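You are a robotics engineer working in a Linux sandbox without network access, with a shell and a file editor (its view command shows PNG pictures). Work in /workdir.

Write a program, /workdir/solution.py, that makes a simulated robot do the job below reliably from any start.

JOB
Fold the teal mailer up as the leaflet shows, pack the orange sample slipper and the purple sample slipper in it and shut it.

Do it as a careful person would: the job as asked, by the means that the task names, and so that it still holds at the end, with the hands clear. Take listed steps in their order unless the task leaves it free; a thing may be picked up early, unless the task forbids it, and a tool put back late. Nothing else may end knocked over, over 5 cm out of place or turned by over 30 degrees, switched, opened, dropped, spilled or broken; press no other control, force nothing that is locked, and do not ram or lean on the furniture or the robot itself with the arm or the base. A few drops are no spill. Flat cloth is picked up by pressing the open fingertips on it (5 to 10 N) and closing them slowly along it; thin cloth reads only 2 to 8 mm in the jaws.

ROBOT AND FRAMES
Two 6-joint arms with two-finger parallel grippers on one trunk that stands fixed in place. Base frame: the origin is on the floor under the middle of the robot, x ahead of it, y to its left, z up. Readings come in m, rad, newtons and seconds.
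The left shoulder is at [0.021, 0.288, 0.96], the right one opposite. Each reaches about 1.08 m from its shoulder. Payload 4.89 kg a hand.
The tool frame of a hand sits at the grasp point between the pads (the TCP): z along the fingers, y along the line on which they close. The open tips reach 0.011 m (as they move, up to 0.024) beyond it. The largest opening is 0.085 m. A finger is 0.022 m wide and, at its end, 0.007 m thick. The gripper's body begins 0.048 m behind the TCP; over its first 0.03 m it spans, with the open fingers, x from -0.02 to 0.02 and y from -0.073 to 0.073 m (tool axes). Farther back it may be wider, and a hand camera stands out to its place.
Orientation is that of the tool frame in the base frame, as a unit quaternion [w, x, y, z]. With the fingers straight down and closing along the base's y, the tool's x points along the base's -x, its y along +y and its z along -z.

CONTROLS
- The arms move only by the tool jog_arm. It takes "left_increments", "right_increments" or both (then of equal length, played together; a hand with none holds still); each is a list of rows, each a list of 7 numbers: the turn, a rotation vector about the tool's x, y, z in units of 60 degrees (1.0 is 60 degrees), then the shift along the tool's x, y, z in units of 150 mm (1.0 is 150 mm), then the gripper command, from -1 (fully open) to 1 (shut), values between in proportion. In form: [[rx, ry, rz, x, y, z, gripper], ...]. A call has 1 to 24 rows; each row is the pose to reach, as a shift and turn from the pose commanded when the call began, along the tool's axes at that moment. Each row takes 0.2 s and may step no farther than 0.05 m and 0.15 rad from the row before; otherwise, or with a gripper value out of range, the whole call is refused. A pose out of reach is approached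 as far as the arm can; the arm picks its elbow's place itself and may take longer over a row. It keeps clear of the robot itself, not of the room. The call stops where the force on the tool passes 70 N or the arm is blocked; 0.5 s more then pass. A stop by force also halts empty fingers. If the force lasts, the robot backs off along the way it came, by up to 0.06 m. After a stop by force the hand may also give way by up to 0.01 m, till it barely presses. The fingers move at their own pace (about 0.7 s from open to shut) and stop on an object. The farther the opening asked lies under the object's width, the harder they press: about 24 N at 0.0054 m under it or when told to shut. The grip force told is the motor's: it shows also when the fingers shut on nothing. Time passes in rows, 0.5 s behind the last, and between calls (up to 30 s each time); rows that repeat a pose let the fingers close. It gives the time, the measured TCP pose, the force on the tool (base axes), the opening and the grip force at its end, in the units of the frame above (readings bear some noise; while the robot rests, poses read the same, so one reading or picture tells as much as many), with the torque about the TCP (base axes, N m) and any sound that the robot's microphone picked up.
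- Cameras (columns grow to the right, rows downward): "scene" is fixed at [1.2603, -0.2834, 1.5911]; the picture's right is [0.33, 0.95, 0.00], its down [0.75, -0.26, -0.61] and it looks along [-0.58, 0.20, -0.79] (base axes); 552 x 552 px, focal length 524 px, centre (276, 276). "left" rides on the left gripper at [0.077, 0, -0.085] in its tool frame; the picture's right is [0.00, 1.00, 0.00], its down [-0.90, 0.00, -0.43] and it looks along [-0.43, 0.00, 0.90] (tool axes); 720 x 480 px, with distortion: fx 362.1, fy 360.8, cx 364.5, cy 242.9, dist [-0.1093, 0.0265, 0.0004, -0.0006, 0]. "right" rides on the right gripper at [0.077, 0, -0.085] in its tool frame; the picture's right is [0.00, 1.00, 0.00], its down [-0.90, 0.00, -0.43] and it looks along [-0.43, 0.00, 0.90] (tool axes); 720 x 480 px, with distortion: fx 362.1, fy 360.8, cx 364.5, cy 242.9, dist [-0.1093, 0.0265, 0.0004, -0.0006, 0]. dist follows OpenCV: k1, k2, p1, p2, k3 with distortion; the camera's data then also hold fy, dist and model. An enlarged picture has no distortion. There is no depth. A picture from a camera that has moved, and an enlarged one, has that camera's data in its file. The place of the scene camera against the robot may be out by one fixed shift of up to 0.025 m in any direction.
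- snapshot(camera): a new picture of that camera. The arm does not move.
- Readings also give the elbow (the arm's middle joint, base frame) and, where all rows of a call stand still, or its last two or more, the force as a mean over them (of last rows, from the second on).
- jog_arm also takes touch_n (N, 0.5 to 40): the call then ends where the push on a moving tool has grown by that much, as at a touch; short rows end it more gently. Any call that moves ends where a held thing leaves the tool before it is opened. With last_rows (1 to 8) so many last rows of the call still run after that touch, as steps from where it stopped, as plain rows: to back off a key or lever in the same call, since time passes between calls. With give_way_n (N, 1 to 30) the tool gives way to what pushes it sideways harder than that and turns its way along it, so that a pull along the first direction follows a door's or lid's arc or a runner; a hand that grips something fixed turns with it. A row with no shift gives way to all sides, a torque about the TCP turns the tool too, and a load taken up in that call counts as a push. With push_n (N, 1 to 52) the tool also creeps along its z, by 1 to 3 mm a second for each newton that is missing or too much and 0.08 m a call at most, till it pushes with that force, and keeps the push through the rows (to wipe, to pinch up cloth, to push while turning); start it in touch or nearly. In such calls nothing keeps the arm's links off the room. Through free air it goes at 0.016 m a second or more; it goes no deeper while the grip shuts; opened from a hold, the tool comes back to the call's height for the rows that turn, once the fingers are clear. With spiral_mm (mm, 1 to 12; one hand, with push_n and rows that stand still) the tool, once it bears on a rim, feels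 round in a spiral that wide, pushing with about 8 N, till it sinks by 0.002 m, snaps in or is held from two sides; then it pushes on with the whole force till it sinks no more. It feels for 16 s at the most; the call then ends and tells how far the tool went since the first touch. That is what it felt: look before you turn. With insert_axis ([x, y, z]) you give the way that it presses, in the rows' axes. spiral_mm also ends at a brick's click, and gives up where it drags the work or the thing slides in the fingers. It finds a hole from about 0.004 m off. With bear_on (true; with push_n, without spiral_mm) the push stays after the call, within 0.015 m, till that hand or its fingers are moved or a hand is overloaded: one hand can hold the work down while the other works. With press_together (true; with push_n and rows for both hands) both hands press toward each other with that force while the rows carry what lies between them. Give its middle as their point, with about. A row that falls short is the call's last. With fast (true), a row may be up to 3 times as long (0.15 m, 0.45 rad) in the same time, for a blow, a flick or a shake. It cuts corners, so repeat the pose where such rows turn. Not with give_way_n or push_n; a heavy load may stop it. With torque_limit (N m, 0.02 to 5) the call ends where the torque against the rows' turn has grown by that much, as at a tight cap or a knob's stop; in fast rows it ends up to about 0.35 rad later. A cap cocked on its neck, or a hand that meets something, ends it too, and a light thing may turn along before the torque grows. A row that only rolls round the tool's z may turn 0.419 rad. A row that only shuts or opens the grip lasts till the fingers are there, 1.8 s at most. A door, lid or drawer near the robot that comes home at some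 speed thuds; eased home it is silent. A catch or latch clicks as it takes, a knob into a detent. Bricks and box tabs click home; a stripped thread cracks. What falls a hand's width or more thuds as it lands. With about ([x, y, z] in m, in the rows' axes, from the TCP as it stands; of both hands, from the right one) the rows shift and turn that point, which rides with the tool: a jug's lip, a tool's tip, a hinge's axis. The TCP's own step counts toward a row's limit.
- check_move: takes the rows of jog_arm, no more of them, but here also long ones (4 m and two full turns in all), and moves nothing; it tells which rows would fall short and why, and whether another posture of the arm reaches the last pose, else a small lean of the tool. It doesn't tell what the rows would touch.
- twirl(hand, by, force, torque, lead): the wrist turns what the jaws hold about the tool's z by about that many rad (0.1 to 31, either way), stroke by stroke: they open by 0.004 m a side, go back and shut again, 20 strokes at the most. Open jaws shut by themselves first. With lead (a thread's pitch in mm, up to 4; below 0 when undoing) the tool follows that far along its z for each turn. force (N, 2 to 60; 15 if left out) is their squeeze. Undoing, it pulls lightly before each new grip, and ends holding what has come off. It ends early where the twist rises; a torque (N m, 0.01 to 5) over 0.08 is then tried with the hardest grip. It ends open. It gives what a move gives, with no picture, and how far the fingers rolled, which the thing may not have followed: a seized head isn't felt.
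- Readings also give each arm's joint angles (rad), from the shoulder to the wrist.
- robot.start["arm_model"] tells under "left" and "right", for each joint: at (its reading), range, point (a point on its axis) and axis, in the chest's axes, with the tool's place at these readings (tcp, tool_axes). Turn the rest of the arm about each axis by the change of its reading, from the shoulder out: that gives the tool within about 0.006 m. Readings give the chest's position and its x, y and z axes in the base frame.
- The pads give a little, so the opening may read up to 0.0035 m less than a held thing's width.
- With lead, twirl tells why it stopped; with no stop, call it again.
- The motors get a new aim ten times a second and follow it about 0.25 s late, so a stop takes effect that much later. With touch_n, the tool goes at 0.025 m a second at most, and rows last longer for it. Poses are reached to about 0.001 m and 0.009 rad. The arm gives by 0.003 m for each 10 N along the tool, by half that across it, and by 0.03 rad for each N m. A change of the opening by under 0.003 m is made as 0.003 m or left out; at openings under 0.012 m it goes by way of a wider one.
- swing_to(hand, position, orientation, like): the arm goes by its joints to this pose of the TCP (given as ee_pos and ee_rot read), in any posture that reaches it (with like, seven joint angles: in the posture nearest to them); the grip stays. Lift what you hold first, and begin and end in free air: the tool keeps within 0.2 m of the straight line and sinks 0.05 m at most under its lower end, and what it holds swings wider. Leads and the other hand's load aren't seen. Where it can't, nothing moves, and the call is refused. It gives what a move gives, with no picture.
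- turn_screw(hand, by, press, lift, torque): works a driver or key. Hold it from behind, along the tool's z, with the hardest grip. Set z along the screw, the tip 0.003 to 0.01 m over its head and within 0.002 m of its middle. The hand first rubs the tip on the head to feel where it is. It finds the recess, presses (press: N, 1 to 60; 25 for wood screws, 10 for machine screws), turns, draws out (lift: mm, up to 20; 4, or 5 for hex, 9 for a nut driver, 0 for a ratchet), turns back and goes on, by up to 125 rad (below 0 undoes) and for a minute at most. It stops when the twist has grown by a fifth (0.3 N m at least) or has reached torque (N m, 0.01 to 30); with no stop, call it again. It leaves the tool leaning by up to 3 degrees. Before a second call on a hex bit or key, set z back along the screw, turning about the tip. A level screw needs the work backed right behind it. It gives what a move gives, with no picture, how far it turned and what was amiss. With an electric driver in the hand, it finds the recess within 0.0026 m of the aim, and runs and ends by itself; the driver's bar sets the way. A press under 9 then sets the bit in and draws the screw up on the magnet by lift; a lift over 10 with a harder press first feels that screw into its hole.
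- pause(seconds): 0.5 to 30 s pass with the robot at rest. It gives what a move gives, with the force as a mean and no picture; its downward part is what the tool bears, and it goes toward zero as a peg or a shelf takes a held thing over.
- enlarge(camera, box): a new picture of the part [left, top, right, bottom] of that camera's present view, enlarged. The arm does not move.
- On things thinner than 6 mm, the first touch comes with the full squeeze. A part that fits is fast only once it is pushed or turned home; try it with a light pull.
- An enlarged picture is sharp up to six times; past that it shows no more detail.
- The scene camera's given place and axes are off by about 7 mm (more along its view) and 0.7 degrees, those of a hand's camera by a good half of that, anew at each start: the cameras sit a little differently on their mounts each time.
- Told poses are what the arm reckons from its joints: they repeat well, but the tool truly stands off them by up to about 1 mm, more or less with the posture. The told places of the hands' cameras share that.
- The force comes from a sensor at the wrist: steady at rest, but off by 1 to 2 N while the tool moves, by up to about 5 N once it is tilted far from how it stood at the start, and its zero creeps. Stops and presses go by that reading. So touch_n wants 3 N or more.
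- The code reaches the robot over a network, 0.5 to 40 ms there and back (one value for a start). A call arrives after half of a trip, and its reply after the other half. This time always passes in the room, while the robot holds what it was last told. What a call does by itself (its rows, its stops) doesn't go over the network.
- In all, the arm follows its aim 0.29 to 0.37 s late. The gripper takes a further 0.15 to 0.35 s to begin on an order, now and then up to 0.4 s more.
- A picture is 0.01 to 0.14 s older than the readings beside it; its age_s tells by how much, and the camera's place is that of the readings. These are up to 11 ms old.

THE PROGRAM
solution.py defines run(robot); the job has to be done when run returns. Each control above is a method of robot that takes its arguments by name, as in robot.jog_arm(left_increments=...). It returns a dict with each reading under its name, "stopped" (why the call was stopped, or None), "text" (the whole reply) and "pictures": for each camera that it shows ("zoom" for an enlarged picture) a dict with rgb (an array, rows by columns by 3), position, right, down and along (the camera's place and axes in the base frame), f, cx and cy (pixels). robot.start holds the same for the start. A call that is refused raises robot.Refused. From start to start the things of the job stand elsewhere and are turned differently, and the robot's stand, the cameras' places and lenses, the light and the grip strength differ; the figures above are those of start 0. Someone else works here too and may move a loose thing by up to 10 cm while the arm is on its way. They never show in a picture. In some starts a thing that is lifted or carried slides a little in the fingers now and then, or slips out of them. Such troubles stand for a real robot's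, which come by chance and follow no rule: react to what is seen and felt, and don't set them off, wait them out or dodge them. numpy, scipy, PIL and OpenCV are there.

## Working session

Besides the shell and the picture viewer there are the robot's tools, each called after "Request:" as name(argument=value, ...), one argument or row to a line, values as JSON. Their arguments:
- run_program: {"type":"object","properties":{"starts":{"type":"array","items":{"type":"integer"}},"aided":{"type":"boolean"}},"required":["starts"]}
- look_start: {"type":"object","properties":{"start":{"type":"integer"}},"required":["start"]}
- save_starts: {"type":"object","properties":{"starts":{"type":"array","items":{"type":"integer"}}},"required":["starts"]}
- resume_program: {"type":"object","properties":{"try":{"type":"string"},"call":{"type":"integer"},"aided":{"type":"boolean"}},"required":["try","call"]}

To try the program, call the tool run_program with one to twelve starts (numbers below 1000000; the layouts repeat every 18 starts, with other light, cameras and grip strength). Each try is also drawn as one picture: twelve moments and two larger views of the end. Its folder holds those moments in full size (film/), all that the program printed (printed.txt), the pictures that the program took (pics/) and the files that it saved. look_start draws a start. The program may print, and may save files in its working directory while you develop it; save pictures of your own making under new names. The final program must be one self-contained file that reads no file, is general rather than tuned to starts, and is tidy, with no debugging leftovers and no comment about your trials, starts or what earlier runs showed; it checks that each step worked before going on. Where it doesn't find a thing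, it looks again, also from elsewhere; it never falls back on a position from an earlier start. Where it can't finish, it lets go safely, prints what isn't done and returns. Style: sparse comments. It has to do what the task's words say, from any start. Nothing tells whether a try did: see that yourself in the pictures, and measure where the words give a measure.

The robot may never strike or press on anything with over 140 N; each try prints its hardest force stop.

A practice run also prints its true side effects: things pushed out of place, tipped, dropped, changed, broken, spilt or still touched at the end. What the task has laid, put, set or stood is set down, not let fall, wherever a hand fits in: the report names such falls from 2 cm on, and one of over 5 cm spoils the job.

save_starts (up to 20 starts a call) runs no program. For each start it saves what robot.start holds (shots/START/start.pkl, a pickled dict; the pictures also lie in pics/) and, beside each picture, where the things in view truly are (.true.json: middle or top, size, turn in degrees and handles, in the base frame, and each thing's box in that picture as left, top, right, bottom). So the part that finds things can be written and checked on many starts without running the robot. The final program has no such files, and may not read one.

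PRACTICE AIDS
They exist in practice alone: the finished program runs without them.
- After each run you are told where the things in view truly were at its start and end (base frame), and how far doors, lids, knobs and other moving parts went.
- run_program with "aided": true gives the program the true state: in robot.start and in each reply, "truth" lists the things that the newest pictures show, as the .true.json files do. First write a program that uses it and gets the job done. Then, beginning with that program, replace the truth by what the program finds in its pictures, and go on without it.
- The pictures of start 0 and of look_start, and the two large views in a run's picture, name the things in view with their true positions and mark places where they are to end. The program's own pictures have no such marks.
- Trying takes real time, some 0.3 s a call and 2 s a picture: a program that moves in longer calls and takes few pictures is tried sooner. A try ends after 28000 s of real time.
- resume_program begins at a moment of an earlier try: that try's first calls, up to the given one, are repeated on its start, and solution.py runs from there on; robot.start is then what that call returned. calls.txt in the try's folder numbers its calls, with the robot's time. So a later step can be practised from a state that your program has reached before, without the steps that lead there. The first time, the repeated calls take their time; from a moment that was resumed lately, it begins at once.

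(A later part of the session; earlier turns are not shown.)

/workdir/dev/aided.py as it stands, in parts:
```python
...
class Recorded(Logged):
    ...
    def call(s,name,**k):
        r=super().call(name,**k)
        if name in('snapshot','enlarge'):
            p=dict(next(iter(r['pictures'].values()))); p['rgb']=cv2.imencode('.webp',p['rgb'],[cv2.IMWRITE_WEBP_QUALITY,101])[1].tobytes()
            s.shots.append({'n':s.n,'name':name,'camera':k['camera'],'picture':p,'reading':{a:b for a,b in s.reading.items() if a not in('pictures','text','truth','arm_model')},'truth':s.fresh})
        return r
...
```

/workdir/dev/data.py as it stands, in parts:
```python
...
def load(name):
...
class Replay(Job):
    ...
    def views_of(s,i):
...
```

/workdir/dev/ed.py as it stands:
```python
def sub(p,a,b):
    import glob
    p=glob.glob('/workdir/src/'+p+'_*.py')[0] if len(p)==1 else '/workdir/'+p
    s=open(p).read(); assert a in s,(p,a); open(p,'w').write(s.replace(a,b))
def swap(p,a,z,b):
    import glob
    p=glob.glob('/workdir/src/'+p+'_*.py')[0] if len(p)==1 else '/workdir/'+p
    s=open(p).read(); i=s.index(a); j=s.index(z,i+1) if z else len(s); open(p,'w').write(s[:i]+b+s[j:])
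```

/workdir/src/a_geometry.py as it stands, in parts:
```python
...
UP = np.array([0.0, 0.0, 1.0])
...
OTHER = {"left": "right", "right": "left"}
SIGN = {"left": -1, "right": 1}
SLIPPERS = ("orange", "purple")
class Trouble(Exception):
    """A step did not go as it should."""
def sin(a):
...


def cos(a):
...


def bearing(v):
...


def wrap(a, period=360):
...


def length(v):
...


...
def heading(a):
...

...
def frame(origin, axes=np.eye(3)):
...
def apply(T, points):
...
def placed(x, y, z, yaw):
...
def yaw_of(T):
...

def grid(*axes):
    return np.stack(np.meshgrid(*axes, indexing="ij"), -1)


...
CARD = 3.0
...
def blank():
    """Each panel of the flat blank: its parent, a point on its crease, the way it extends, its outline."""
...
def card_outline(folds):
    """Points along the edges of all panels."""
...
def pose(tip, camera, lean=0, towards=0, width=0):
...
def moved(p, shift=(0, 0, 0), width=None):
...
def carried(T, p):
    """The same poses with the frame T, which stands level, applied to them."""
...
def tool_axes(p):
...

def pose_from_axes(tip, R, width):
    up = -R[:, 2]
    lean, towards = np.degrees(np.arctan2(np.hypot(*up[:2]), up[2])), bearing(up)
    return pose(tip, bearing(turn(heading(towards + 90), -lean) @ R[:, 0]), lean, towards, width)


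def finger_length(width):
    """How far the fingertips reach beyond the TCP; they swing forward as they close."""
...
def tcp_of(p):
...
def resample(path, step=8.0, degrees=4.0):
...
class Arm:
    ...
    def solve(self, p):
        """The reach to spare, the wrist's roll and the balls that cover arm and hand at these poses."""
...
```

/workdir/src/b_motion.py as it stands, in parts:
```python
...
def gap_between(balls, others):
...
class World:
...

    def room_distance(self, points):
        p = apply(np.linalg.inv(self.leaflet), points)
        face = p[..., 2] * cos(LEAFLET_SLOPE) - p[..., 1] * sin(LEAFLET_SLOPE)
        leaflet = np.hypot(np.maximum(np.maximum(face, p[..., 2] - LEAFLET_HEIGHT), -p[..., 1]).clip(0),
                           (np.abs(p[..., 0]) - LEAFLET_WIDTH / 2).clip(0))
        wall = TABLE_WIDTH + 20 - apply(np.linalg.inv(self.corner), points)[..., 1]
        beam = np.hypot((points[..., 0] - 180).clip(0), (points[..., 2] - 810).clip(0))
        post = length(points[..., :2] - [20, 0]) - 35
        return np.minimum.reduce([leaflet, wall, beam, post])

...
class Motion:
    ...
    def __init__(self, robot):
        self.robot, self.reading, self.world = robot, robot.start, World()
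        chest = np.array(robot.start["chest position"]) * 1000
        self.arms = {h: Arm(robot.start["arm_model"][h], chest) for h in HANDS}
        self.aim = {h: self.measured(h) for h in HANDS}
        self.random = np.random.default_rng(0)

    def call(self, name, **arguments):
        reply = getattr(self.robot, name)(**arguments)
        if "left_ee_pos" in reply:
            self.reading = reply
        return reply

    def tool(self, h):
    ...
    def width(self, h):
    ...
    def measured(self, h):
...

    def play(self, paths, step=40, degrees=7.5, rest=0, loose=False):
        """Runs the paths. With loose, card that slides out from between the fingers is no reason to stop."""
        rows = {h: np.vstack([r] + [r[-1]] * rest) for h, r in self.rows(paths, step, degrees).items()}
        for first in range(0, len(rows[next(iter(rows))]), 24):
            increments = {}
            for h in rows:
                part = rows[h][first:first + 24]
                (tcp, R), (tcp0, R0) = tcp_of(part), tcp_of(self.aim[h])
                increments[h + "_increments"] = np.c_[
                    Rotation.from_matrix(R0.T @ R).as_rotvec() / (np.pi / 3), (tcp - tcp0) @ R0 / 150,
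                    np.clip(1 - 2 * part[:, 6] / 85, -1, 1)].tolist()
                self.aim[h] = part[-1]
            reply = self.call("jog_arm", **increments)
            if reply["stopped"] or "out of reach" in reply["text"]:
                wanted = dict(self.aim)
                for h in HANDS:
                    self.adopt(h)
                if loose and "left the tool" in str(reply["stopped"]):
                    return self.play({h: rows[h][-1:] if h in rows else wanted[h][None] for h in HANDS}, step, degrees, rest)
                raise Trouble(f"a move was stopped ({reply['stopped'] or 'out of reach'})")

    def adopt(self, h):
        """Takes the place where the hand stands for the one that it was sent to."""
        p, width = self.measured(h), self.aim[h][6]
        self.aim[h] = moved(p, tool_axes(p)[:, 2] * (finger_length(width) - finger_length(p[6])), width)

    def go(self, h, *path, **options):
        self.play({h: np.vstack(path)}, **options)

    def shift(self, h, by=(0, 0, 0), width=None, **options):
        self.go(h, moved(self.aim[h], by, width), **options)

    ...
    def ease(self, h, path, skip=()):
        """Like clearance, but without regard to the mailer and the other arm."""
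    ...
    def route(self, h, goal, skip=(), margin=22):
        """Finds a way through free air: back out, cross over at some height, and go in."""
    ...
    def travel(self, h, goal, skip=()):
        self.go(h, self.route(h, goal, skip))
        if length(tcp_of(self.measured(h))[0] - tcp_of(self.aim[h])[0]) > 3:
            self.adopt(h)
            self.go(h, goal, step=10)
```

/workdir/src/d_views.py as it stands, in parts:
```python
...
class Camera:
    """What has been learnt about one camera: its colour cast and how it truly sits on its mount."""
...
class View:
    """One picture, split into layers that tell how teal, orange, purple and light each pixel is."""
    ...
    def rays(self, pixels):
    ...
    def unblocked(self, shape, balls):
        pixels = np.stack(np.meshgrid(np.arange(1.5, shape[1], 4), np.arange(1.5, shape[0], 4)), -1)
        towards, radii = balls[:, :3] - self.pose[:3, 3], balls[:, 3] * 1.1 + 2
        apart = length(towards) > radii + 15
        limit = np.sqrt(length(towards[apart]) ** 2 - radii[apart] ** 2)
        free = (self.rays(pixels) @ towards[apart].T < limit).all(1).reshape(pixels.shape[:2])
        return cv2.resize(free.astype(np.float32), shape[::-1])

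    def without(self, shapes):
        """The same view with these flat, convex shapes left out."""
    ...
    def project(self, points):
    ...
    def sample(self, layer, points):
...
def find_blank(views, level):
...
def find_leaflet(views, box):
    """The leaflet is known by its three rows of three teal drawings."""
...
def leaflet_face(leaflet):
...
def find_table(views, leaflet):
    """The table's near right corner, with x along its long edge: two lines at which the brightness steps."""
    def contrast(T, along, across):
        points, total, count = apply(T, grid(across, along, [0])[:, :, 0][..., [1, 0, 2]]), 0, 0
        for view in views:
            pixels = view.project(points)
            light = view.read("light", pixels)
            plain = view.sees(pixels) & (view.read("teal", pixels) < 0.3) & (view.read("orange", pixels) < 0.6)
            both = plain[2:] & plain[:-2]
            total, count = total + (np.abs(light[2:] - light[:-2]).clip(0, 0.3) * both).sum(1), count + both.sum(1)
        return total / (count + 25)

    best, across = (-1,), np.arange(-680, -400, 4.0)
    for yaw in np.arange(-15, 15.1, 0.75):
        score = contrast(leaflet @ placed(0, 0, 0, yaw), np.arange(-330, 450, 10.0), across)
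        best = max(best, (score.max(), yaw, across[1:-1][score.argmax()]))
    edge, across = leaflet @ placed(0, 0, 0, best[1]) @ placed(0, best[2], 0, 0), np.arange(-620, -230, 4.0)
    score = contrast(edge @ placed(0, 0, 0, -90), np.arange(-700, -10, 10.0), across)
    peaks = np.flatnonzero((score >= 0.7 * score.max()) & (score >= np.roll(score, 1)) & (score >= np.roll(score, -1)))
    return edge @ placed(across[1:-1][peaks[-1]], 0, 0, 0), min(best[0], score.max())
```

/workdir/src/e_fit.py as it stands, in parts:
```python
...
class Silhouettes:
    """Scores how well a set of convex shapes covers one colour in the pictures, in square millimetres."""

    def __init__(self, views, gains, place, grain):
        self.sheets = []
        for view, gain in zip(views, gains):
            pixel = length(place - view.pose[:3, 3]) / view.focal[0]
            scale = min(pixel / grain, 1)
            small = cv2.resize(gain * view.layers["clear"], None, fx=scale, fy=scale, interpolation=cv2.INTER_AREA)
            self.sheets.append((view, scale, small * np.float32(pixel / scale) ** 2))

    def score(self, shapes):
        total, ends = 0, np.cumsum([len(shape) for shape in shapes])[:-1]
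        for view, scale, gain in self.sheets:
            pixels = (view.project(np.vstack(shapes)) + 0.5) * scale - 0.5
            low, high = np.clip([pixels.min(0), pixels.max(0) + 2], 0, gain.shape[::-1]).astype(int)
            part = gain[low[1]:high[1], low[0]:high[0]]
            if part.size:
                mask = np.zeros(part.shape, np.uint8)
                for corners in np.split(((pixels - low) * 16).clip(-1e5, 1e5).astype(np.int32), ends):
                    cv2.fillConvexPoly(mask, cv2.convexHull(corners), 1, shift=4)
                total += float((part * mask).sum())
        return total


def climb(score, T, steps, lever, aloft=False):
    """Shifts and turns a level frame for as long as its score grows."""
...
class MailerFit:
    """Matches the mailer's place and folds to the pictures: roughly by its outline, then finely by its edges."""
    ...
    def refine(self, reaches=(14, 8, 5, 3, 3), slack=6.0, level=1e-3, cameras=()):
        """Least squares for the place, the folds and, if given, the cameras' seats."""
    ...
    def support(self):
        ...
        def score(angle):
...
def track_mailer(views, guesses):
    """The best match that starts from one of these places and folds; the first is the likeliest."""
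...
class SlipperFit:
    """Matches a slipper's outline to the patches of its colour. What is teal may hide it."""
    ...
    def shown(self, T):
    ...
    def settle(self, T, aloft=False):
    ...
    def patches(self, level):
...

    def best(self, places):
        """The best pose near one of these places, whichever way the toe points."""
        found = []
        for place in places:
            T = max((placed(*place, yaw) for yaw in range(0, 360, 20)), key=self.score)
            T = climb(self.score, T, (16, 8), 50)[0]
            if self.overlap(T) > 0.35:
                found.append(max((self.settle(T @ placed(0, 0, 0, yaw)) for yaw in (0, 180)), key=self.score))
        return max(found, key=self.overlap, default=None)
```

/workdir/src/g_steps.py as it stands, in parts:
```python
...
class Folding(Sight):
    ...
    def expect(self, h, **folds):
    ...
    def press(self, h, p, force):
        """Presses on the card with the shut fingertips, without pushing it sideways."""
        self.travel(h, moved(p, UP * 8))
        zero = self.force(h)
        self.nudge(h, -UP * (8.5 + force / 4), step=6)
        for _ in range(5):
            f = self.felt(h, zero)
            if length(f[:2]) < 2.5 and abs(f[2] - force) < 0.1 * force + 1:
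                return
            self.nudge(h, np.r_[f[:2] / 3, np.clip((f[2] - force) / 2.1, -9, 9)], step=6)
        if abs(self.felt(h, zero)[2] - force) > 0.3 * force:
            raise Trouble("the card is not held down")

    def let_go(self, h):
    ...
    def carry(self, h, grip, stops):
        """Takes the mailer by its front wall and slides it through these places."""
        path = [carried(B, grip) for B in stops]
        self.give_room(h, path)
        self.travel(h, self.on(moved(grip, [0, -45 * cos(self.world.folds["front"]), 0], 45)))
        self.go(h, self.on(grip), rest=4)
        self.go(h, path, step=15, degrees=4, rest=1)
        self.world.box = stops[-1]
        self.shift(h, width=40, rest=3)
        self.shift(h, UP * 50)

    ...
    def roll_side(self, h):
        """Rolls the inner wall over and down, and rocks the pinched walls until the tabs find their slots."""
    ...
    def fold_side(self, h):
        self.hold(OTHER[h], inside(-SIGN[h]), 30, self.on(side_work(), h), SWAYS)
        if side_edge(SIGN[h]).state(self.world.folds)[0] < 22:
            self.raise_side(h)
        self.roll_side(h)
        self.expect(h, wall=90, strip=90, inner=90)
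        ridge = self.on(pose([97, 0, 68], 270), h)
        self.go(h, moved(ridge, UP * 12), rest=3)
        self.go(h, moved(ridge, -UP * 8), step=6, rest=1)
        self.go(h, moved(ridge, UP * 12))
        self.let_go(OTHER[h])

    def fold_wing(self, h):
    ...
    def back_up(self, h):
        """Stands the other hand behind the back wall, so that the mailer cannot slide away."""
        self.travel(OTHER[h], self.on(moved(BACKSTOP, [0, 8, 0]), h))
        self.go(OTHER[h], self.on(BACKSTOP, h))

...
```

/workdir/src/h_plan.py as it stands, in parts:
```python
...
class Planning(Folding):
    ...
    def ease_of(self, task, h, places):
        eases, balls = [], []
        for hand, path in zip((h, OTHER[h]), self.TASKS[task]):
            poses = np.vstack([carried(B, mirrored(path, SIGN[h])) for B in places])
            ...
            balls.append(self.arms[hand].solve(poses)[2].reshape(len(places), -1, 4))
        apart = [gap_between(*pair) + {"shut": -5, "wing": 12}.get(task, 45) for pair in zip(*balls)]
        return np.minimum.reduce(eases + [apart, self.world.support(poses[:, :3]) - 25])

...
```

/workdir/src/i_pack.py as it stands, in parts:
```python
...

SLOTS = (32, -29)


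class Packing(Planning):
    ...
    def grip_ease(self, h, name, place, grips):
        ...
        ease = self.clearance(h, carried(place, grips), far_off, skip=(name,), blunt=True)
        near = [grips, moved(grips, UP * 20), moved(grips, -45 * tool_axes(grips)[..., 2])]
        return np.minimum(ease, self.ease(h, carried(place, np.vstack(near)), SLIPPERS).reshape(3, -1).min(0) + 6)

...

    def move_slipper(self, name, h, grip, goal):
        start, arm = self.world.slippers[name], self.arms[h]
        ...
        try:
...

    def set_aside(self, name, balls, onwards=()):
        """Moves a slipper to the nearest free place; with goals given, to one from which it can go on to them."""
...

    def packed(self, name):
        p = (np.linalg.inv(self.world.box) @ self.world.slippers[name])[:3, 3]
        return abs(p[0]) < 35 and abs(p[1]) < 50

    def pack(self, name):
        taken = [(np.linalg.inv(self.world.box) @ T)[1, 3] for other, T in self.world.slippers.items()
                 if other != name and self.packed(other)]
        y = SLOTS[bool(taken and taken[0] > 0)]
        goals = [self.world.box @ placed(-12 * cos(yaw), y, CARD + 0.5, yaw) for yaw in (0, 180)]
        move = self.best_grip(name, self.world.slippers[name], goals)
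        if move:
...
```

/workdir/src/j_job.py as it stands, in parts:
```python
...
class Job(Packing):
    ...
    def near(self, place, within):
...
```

```bash
cd /workdir && for s in 1 4 7 15; do echo == $s; grep "nudge<press" runs/049_start$s/log.txt | cut -c1-70 | head -5; done; grep -h "STOP" runs/0[0-4]*/log.txt | sed 's/.*STOP//' | sed 's/[0-9.]\+/N/g' | sort | uniq -c | sort -rn | head -12 | cut -c1-260; grep -h "heard" runs/04*/log.txt | sed 's/.*heard/heard/' | sort | uniq -c
```

```text
== 1
#39 nudge<press R[ 0.2 58.   3.1] f[-3.6 -3.8 19.7] w0  
#40 nudge<press R[ 0.2 58.   3. ] f[-4.4 -2.5 32.5] w0  
#41 nudge<press R[ 0.2 58.   3. ] f[-0.1 -0.7 33.7] w0  
#51 nudge<press R[ 0.7 57.7  3. ] f[-3.1 -4.5 22.8] w0  
#52 nudge<press R[ 0.7 57.7  2.9] f[-2.4 -5.9 32.9] w0  
== 4
#34 nudge<press L[-15.7  34.6   4.2] f[-6.7  1.2 22. ] w0  
#35 nudge<press L[-15.7  34.6   4. ] f[-6.2  0.9 39.1] w0  
#36 nudge<press L[-15.8  34.7   4.1] f[-2.4  0.2 41.5] w0  
#37 nudge<press L[-15.6  34.6   4. ] f[-0.4 -0.7 43. ] w0  
#86 nudge<press L[44.6 -0.7  4.8] f[-3.3 -4.3 19.3] w0 F=90 lfe=-42 rf
== 7
#34 nudge<press L[-0.4 58.5  2.2] f[-0.6  5.6 15.8] w0  
#35 nudge<press L[-0.4 58.4  2.1] f[-2.3  7.5 31.3] w0  
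#36 nudge<press L[-0.4 58.4  2.1] f[-0.2 -0.3 31.6] w0  
#45 nudge<press L[-15.4  34.3   6.3] f[-0.9  6.2 19.6] w0  
#46 nudge<press L[-15.4  34.3   6.2] f[-0.9  4.7 33.2] w0  
== 15
#34 nudge<press L[-0.6 57.6  2.5] f[-3.8  4.9 20.9] w0  
#35 nudge<press L[-0.5 57.5  2.4] f[-4.4  2.5 31.4] w0  
#36 nudge<press L[-0.5 57.6  2.4] f[-1.   1.  32.7] w0  
#45 nudge<press L[-15.4  34.2   3.7] f[-4.6  5.3 21.6] w0  
#46 nudge<press L[-15.4  34.2   3.7] f[-3.   4.6 39.5] w0  
     13  stopped in row N (left hand): the force on the tool changed by as much as was asked; the 
      6  stopped in row N (left hand): the held thing left the tool; the commanded pose is now the 
      4  in row N (left hand): the force on the tool passed its limit a
      3  in row N (right hand): the force on the tool passed its limit 
      2  stopped in row N (left hand): the force on the tool changed by as much as was asked; the c
      2  in row N (right hand): the force on the tool changed by as muc
      1  stopped in row N (right hand): the held thing left the tool; the commanded pose is now the
      1  stopped in row N (right hand): the force on the tool passed its limit at N N (the reading
      1  in row N (right hand): the force on the tool passed its limit
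      1  in row N (left hand): the force on the tool changed by as much
      6 heard: click, click
```

```bash
cd /workdir/dev && cat > t7.py <<'E'
from data import *
import time
def find_level(views):
    plane=grid(np.arange(200,1300,12.),np.arange(-800,800,12.),[0]).reshape(-1,3)
    def agreement(z):
        teal,seen=np.array([v.sample('teal',plane+UP*z) for v in views]).transpose(1,0,2)
        return ((teal*seen).sum(0)*((2*teal-1)*seen).sum(0)-teal*seen*(2*teal-1)).sum()
    zs=np.arange(500,1000,10.); a=np.array([agreement(z) for z in zs]); return zs[a.argmax()],a
for n in ('048_start4','049_start1','049_start7','049_start15'):
    b=Replay(load(n)); V=b.views_of(0)[:3]; t=time.time(); z,a=find_level(V); t1=time.time(); B,sc=find_blank(V,z); t2=time.time(); L,s2=find_leaflet(V,B); t3=time.time(); C,s3=find_table(V,L)
    A=b.D['looks'][0]['after']
    print(n,z,a[18:31].round(),f'{t1-t:.1f} {t2-t1:.1f} {t3-t2:.1f}',round(sc,2),round(s2,2),round(s3,3),(L-A['leaflet'])[:2,3],(C-A['corner'])[:2,3])
E
python3 t7.py
```

```text
048_start4 730.0 [16174. 16579. 16889. 17374. 17866. 18215. 17994. 17075. 15677. 14178. 12523. 10850.  9249.] 0.1 0.4 2.3 0.9 0.55 0.118 [ 2.9 -2.6] [-12.6  -3.7]
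049_start1 540.0 [12412. 12359. 12177. 12162. 11988. 11798. 11404. 11004. 10408.  9787.  9050.  8360.  7726.] 0.1 0.4 2.4 0.69 0.45 0.051 [ -89.4 -219.2] [  48.4 -830.1]
049_start7 720.0 [12108. 12434. 12756. 13073. 13118. 12585. 11680. 10635.  9457.  8135.  6828.  5539.  4363.] 0.1 0.4 2.3 0.84 0.41 0.122 [-1.6  0.6] [-20.2  34. ]
049_start15 740.0 [13502. 14539. 15560. 16364. 17287. 18250. 18579. 17012. 14876. 13060. 11347.  9672.  7970.] 0.1 0.4 2.3 0.9 0.59 0.163 [-0.7  0.3] [-0.5 -4.9]
```

```bash
cd /workdir/dev && cat > /tmp/e1.py <<'E'
from ed import *
sub('a','''def grid(*axes):''','''def apart(A, B):
    """How far two level frames differ, with each degree counted as 2 mm."""
    return length((A - B)[:3, 3]) + 2 * abs(wrap(yaw_of(A) - yaw_of(B)))


def grid(*axes):''')
sub('a','''def pose_from_axes(''','''def backed(p, distance):
    return moved(p, -distance * tool_axes(p)[..., 2])


def pose_from_axes(''')
sub('b','''    def room_distance(''','''    def packed(self, name):
        x, y, z = (np.linalg.inv(self.box) @ self.slippers[name])[:3, 3]
        return abs(x) < 35 and abs(y) < 50 and z < 20

    def move_box(self, box):
        for name in filter(self.packed, self.slippers):
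            self.slippers[name] = box @ np.linalg.inv(self.box) @ self.slippers[name]
        self.box = box

    def room_distance(''')
swap('b','    def play(','    def adopt(','''    def play(self, paths, step=40, degrees=7.5, rest=0, loose=False, **options):
        """Runs the paths and tells whether a touch ended them. With loose, what slides out of the fingers may go."""
        rows = {h: np.vstack([r] + [r[-1]] * rest) for h, r in self.rows(paths, step, degrees).items()}
        for first in range(0, len(rows[next(iter(rows))]), 24):
            increments = {}
            for h in rows:
                part = rows[h][first:first + 24]
                (tcp, R), (tcp0, R0) = tcp_of(part), tcp_of(self.aim[h])
                increments[h + "_increments"] = np.c_[
                    Rotation.from_matrix(R0.T @ R).as_rotvec() / (np.pi / 3), (tcp - tcp0) @ R0 / 150,
                    np.clip(1 - 2 * part[:, 6] / 85, -1, 1)].tolist()
            reply = self.call("jog_arm", **increments, **options)
            self.aim.update({h: r[first:first + 24][-1] for h, r in rows.items()})
            why = reply["stopped"] or "out of reach" * ("out of reach" in reply["text"])
            if why:
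                wanted = dict(self.aim)
                for h in HANDS:
                    self.adopt(h)
                if "as much as was asked" in why:
                    return True
                if not (loose and "left the tool" in why):
                    raise Trouble(f"a move was stopped ({why})")
                return self.play({h: rows[h][-1:] if h in rows else wanted[h][None] for h in HANDS}, step, degrees, rest)
        return False

''')
sub('b','''        self.play({h: np.vstack(path)}, **options)''','''        return self.play({h: np.vstack(path)}, **options)''')
sub('b','''        self.go(h, moved(self.aim[h], by, width), **options)''','''        return self.go(h, moved(self.aim[h], by, width), **options)''')
sub('b','''        if "left_ee_pos" in reply:''','''        self.clicks += reply["text"].partition("heard")[2].count("click")
        if "left_ee_pos" in reply:''')
sub('b','''        self.random = np.random.default_rng(0)''','''        self.random, self.clicks = np.random.default_rng(0), 0''')
sub('b','''        self.go(h, self.route(h, goal, skip))''','''        self.go(h, self.route(h, goal, skip), rest=1)''')
sub('b','''            self.go(h, goal, step=10)''','''            self.go(h, goal, step=10, rest=1)''')
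sub('d','''        apart = length(towards) > radii + 15
        limit = np.sqrt(length(towards[apart]) ** 2 - radii[apart] ** 2)
        free = (self.rays(pixels) @ towards[apart].T''','''        ahead = length(towards) > radii + 15
        limit = np.sqrt(length(towards[ahead]) ** 2 - radii[ahead] ** 2)
        free = (self.rays(pixels) @ towards[ahead].T''')
sub('h','''        apart = [gap_between(*pair)''','''        gaps = [gap_between(*pair)''')
sub('h','''eases + [apart, ''','''eases + [gaps, ''')
swap('e','    def best(self, places):',None,'''    def near(self, places):
        """Poses near these places that cover a fair part of a patch."""
        turned = [max((placed(*place, yaw) for yaw in range(0, 360, 20)), key=self.score) for place in places]
        rough = [climb(self.score, T, (16, 8), 50)[0] for T in turned]
        return [T for T in rough if self.overlap(T) > 0.35]

    def best(self, poses):
        """The best match that starts from one of these poses, whichever way the toe points, and its overlap."""
        found = [max((self.settle(T @ placed(0, 0, 0, yaw)) for yaw in (0, 180)), key=self.score) for T in poses]
        return max([(0, None)] + [(self.overlap(T), T) for T in found if self.shown(T)], key=lambda match: match[0])
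''')
E
python3 /tmp/e1.py 2>&1 || PYTHONPATH=. python3 /tmp/e1.py
cat > /workdir/src/f_sight.py <<'E'
from e_fit import *


LOOKOUTS = ((400, 230), (560, 300), (330, 170))


class Sight(Motion):
    """Keeps the world up to date from pictures."""

    def __init__(self, robot):
        super().__init__(robot)
        self.cameras = {name: Camera(picture, *((3, 0.3) if name in HANDS else (12, 0.6)))
                        for name, picture in robot.start["pictures"].items()}
        self.scene = self.last_seen = None

    def eye_at(self, place, camera, lean):
        """The open hand with its camera at this place, leaning to the camera's side."""
        p = pose([0, 0, 0], camera, lean, camera, 85)
        return moved(p, place - tool_axes(p) @ [77, 0, -85 - finger_length(85)])

    def vantage(self, h):
        """Where a hand rests while it is not needed: out of the way and with the mailer in view."""
        target = apply(self.world.box, [0, 20, 60])
        away = bearing(self.arms[h].base - target)
        poses = np.array([
            self.eye_at(target + far * (heading(a) * cos(rise) + UP * sin(rise)), a, 78 - rise)
            for rises in ((50, 58, 66), (74, 82)) for far in (470, 420) for rise in rises
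            for a in away + SIGN[h] * np.array([15, 0, 30, -15, 45])])
        return poses[np.argmax(np.minimum(self.ease(h, poses), 20))]

    def withdraw(self, h):
        goal = self.vantage(h)
        if length(goal[:3] - self.aim[h][:3]) > 20 or abs(wrap(goal[5] - self.aim[h][5])) > 10:
            self.give_room(h, goal)
            self.travel(h, goal)

    def give_room(self, h, path):
        """Takes the other hand, which must be idle, further off if it is in this one's way."""
        g, balls = OTHER[h], self.arms[h].solve(path)[2]
        if gap_between(self.arms[g].solve(self.aim[g])[2], balls) > 25:
            return
        poses = np.array([pose([x, -SIGN[g] * y, self.world.table + z], 180, width=85)
                          for z in (340, 460) for y in (330, 430, 540) for x in (400, 300)])
        room = np.minimum(self.ease(g, poses) * 3, [gap_between(b, balls) for b in self.arms[g].solve(poses)[2]])
        self.travel(g, poses[np.argmax(np.minimum(room, 50))])

    def withdraw_both(self):
        for h in sorted(HANDS, key=lambda h: -self.aim[h][2]):
            self.withdraw(h)

    def view(self, camera, around=None):
        """A new picture; with points given, one enlarged round them."""
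        if around is None:
            picture = self.call("snapshot", camera=camera)["pictures"][camera]
        else:
            pixels, size = self.scene.project(around), np.array(self.scene.layers["teal"].shape[::-1])
            half = np.clip(np.ptp(pixels, axis=0).max() / 2 + 25, 80, size.min() / 2)
            middle = np.clip((pixels.min(0) + pixels.max(0)) / 2, half, size - half)
            box = np.r_[middle - half, middle + half].astype(int).tolist()
            picture = self.call("enlarge", camera=camera, box=box)["pictures"]["zoom"]
        balls = np.vstack([self.arms[h].solve(self.measured(h))[2][0] for h in HANDS])
        mount = frame(np.array(picture["position"]) * 1000, self.tool(camera)[:3, :3] if camera in HANDS else np.eye(3))
        return View(picture, self.cameras[camera], mount, balls)

    def masked(self, views):
        return [view.without([leaflet_face(self.world.leaflet)]) for view in views]

    def views(self, around=None):
        """A picture from each camera, as the hands stand now."""
        if around is None:
            around = apply(self.world.box, card_outline(self.world.folds))
        return self.masked([self.view(h) for h in HANDS] + [self.view("scene", around)])

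    def overview(self, x, y):
        """Raises both hands well over the things on the table and takes a picture with each camera."""
        high = self.arms["left"].base[2] + 220
        self.play({h: [np.r_[self.aim[h][:2], high, self.aim[h][3:]], pose([x, -SIGN[h] * y, high], 180, 8, 180, 85)]
                   for h in HANDS}, rest=1)
        self.scene = self.view("scene")
        return [self.scene] + [self.view(h) for h in HANDS]

    def round_trip(self):
        """Pictures of the mailer from all sides, with each wrist turned a different way every time."""
        target, views = apply(self.world.box, [0, 70, 0]), []
        for h in HANDS:
            away = bearing(self.arms[h].base - target)
            for turned in (-80, 80):
                poses = np.array([self.eye_at(target + UP * 470 + heading(away) * back + heading(a) * 110, a, 0)
                                  for back in range(40, 401, 60) for a in away + turned * np.array([1, 0.7])])
                room = self.ease(h, poses)
                if room.max() > 15:
                    goal = poses[np.argmax(room > 15)]
                    self.give_room(h, goal)
                    self.travel(h, goal)
                    views.append(self.view(h))
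            self.withdraw(h)
        return self.masked(views) + self.views()

    def feel_table(self):
        """The table's height, from a light touch on the flat blank."""
        spots = [(h, carried(self.world.box, pose([0, y, CARD + 12], camera)))
                 for y in (58, 170) for h in HANDS for camera in range(0, 360, 90)]
        h, p = max(spots, key=lambda spot: min(self.ease(*spot)[0], 100))
        self.give_room(h, p)
        self.travel(h, p)
        self.confirm()
        if not self.shift(h, -UP * 24, step=3, touch_n=5):
            raise Trouble("the table is not where it was seen")
        self.shift(h, -UP * 4, rest=1)
        level = self.measured(h)[2] - CARD + PAD_GIVE
        self.go(h, p)
        return level

    def survey(self, lookout):
        """Finds the things, and learns from the flat blank how the cameras sit."""
        world, cameras = self.world, list(self.cameras.values())
        world.slippers, wide = {}, self.overview(*lookout)
        box, match = max((find_blank(wide, level) for level in range(620, 861, 20)), key=lambda found: found[1])
        leaflet, likeness = find_leaflet(wide, box)
        if match < 0.6 or likeness < 0.25:
            raise Trouble("the mailer and the leaflet do not show")
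        world.box, world.leaflet, world.corner = box, leaflet, find_table(wide, leaflet)
        fit = MailerFit(self.masked(wide) + self.round_trip(), box, world.folds)
        if not fit.refine((30, 20, 12, 8, 5, 3, 3), 1e-3, 30, cameras).sound:
            raise Trouble("the pictures of the mailer do not agree")
        world.box = fit.box
        world.leaflet = find_leaflet(wide, fit.box)[0]
        world.corner = find_table(wide, world.leaflet)
        self.find_slippers(fit.views)
        fit.box[2, 3] = self.feel_table()
        world.box = fit.refine((5, 3, 3), 1e-3, 1e-3, cameras).box
        self.last_seen = world.box, dict(world.folds)

    def find_slipper(self, name, views):
        """Where a slipper is: where it was if that place is hidden, and None if it is plainly gone from there."""
        world, last = self.world, self.world.slippers.get(name)
        fit = SlipperFit(views, name, (world.box if last is None else last)[:3, 3])
        overlap, found = fit.best([] if last is None else [last])
        for rise, within, gain in ((0, 900, 0), (35, 170, 0.05), (68, 170, 0.05)):
            if overlap < 0.68:
                places = [np.r_[p[:2], world.table + rise] for p in fit.patches(world.table + rise)
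                          if world.support(p) > -30 and length((p - world.box[:3, 3])[:2]) < within]
                match = fit.best(fit.near(places))
                if match[0] > overlap + gain:
                    overlap, found = match
        return found if overlap > 0.52 else None if last is None or fit.shown(last) else last

    def find_slippers(self, views):
        found = {name: self.find_slipper(name, views) for name in SLIPPERS}
        self.world.slippers = {name: T for name, T in found.items() if T is not None}
        return len(self.world.slippers) == len(SLIPPERS)

    def look(self):
        """Finds the mailer, its folds and the slippers anew, from more places if need be."""
        world, sound = self.world, True
        guesses = [(world.box, dict(world.folds)), self.last_seen]
        for _ in range(3):
            self.withdraw_both()
            views, thorough = self.views() if sound else self.round_trip(), not sound
            fit = track_mailer(views, guesses)
            sound, shifted, guesses[0] = fit.sound, apart(fit.box, world.box), (fit.box, guesses[0][1])
            if fit.support > 0.5:
                world.move_box(fit.box)
                world.folds.update(fit.folds)
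                self.last_seen = fit.box, fit.folds
                if (sound or thorough) and shifted < 70:
                    break
        else:
            raise Trouble("the mailer cannot be made out")
        if world.folds["lid"] > 45 and len(world.slippers) == len(SLIPPERS) or self.find_slippers(views):
            return
        if not any(self.find_slippers(self.masked(self.overview(*lookout))) for lookout in LOOKOUTS):
            raise Trouble("a slipper cannot be found")
        self.withdraw_both()

    def confirm(self):
        """Makes sure, from where the hands stand, that the mailer has not been moved since the last look."""
        fit = MailerFit(self.views(), self.world.box, self.world.folds).refine()
        if fit.seen.sum() > 60 and (fit.support < 0.45 or apart(fit.box, self.world.box) > 8):
            raise Trouble("the mailer has been moved")
E
cat > /tmp/e2.py <<'E'
from ed import *
sub('d',"return edge @ placed(across[1:-1][peaks[-1]], 0, 0, 0), min(best[0], score.max())","return edge @ placed(across[1:-1][peaks[-1]], 0, 0, 0)")
sub('f',"LOOKOUTS = ((400, 230), (560, 300), (330, 170))\n","LOOKOUTS = ((400, 230), (560, 300), (330, 170))\nPAD_GIVE = 0.5\n")
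sub('g','''        self.travel(h, moved(p, UP * 8))
''','''        self.travel(h, moved(p, UP * 8))
        self.confirm()
''')
sub('g','''        self.go(h, path, step=15, degrees=4, rest=1)
        self.world.box = stops[-1]
        self.shift(h, width=40, rest=3)
''','''        if not CARD / 2 < self.width(h) < 2 * CARD:
            raise Trouble("the front wall is not between the fingers")
        try:
            self.go(h, path, step=15, degrees=4, rest=1)
        finally:
            self.world.move_box(stops[np.argmin(length((np.array(path) - self.aim[h])[:, :3]))])
        self.shift(h, width=40, rest=3, loose=True)
''')
sub('g','''        self.roll_side(h)
        self.expect(h, wall=90, strip=90, inner=90)
''','''        self.clicks = 0
        self.roll_side(h)
''')
sub('g','''        self.go(h, moved(ridge, UP * 12))
        self.let_go(OTHER[h])''','''        self.go(h, moved(ridge, UP * 12))
        self.expect(h, **dict.fromkeys(("wall", "strip", "inner"), 90 if self.clicks else 50))
        self.let_go(OTHER[h])''')
sub('g','''        self.go(OTHER[h], self.on(BACKSTOP, h))''','''        self.confirm()
        self.go(OTHER[h], self.on(BACKSTOP, h))''')
sub('i','moved(grips, -45 * tool_axes(grips)[..., 2])','backed(grips, 45)')
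swap('i','    def move_slipper(','    def set_aside(','''    def take(self, name, h, grip):
        """Grips a slipper, after a close look at it, and lifts it a little."""
        start = self.world.slippers[name]
        self.travel(h, backed(carried(start, grip), 50), (name,))
        found = self.find_slipper(name, self.views(start[None, :3, 3]))
        if found is not None:
            self.world.slippers[name] = found
        if found is None or apart(found, start) > 40:
            raise Trouble("the slipper has been moved")
        grip = carried(found, grip)
        self.go(h, backed(grip, 50), backed(grip, 12), step=12)
        self.go(h, grip, step=6, touch_n=12)
        self.shift(h, width=SQUEEZE, rest=4)
        self.shift(h, UP * 20, step=12)
        if self.width(h) < SQUEEZE + 2:
            raise Trouble("the slipper is not in the fingers")

    def bring(self, name, h, grip, goal):
        """Carries a slipper to this place, and finds out how it lies in the fingers by then."""
        (tcp, R), arm = tcp_of(grip), self.arms[h]
        sole = grid(np.linspace(-55, 55, 5), (-13, 13), [15]).reshape(-1, 3)
        arm.load = np.c_[(sole - tcp) @ R, np.full(len(sole), 15)]
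        try:
            self.travel(h, carried(goal, grip), (name,))
        finally:
            arm.load = arm.load[:0]
        fit = SlipperFit(self.views(goal[None, :3, 3]), name, goal[:3, 3])
        held = fit.settle(goal, aloft=True)
        if self.width(h) < SQUEEZE + 1:
            raise Trouble("the slipper has slipped out")
        return carried(np.linalg.inv(held), self.aim[h]) if fit.overlap(held) > 0.55 else grip

    def move_slipper(self, name, h, grip, goal):
        start, shut = self.world.slippers[name], moved(grip, width=SQUEEZE)
        rise = 85 if goal[2, 3] > self.world.table + 2 else 20
        self.give_room(h, resample([moved(carried(T, grip), UP * 70) for T in (start, goal)], 60, 30))
        self.take(name, h, grip)
        try:
            put = carried(goal, self.bring(name, h, shut, frame(UP * rise) @ goal))
            self.go(h, moved(put, UP * rise), step=15)
            self.world.slippers[name] = goal
            self.go(h, np.r_[put[:2], carried(goal, shut)[2], put[3:]], step=5, touch_n=4)
        except (Trouble, self.robot.Refused):
            del self.world.slippers[name]
            if self.width(h) > SQUEEZE + 1:
                self.shift(h, UP * (self.world.table + grip[2] - self.aim[h][2]), step=5, touch_n=4)
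            raise
        self.shift(h, width=min(self.width(h) + 24, 85), rest=3, loose=True)
        self.go(h, backed(self.aim[h], 45), step=20)

''')
sub('i','SLOTS = (32, -29)\n','SLOTS = (32, -29)\nSQUEEZE = 28\n')
swap('i','    def packed(','    def pack(','')
sub('i','self.packed(other)','self.world.packed(other)')
E
PYTHONPATH=. python3 /tmp/e2.py; grep -n "def play" -A3 ../src/b_motion.py; grep -c "def apart" ../src/a_geometry.py
```

```text
Traceback (most recent call last):
  File "/tmp/e1.py", line 1, in <module>
    from ed import *
ModuleNotFoundError: No module named 'ed'
111:    def play(self, paths, step=40, degrees=7.5, rest=0, loose=False, **options):
112-        """Runs the paths and tells whether a touch ended them. With loose, what slides out of the fingers may go."""
113-        rows = {h: np.vstack([r] + [r[-1]] * rest) for h, r in self.rows(paths, step, degrees).items()}
114-        for first in range(0, len(rows[next(iter(rows))]), 24):
1
```

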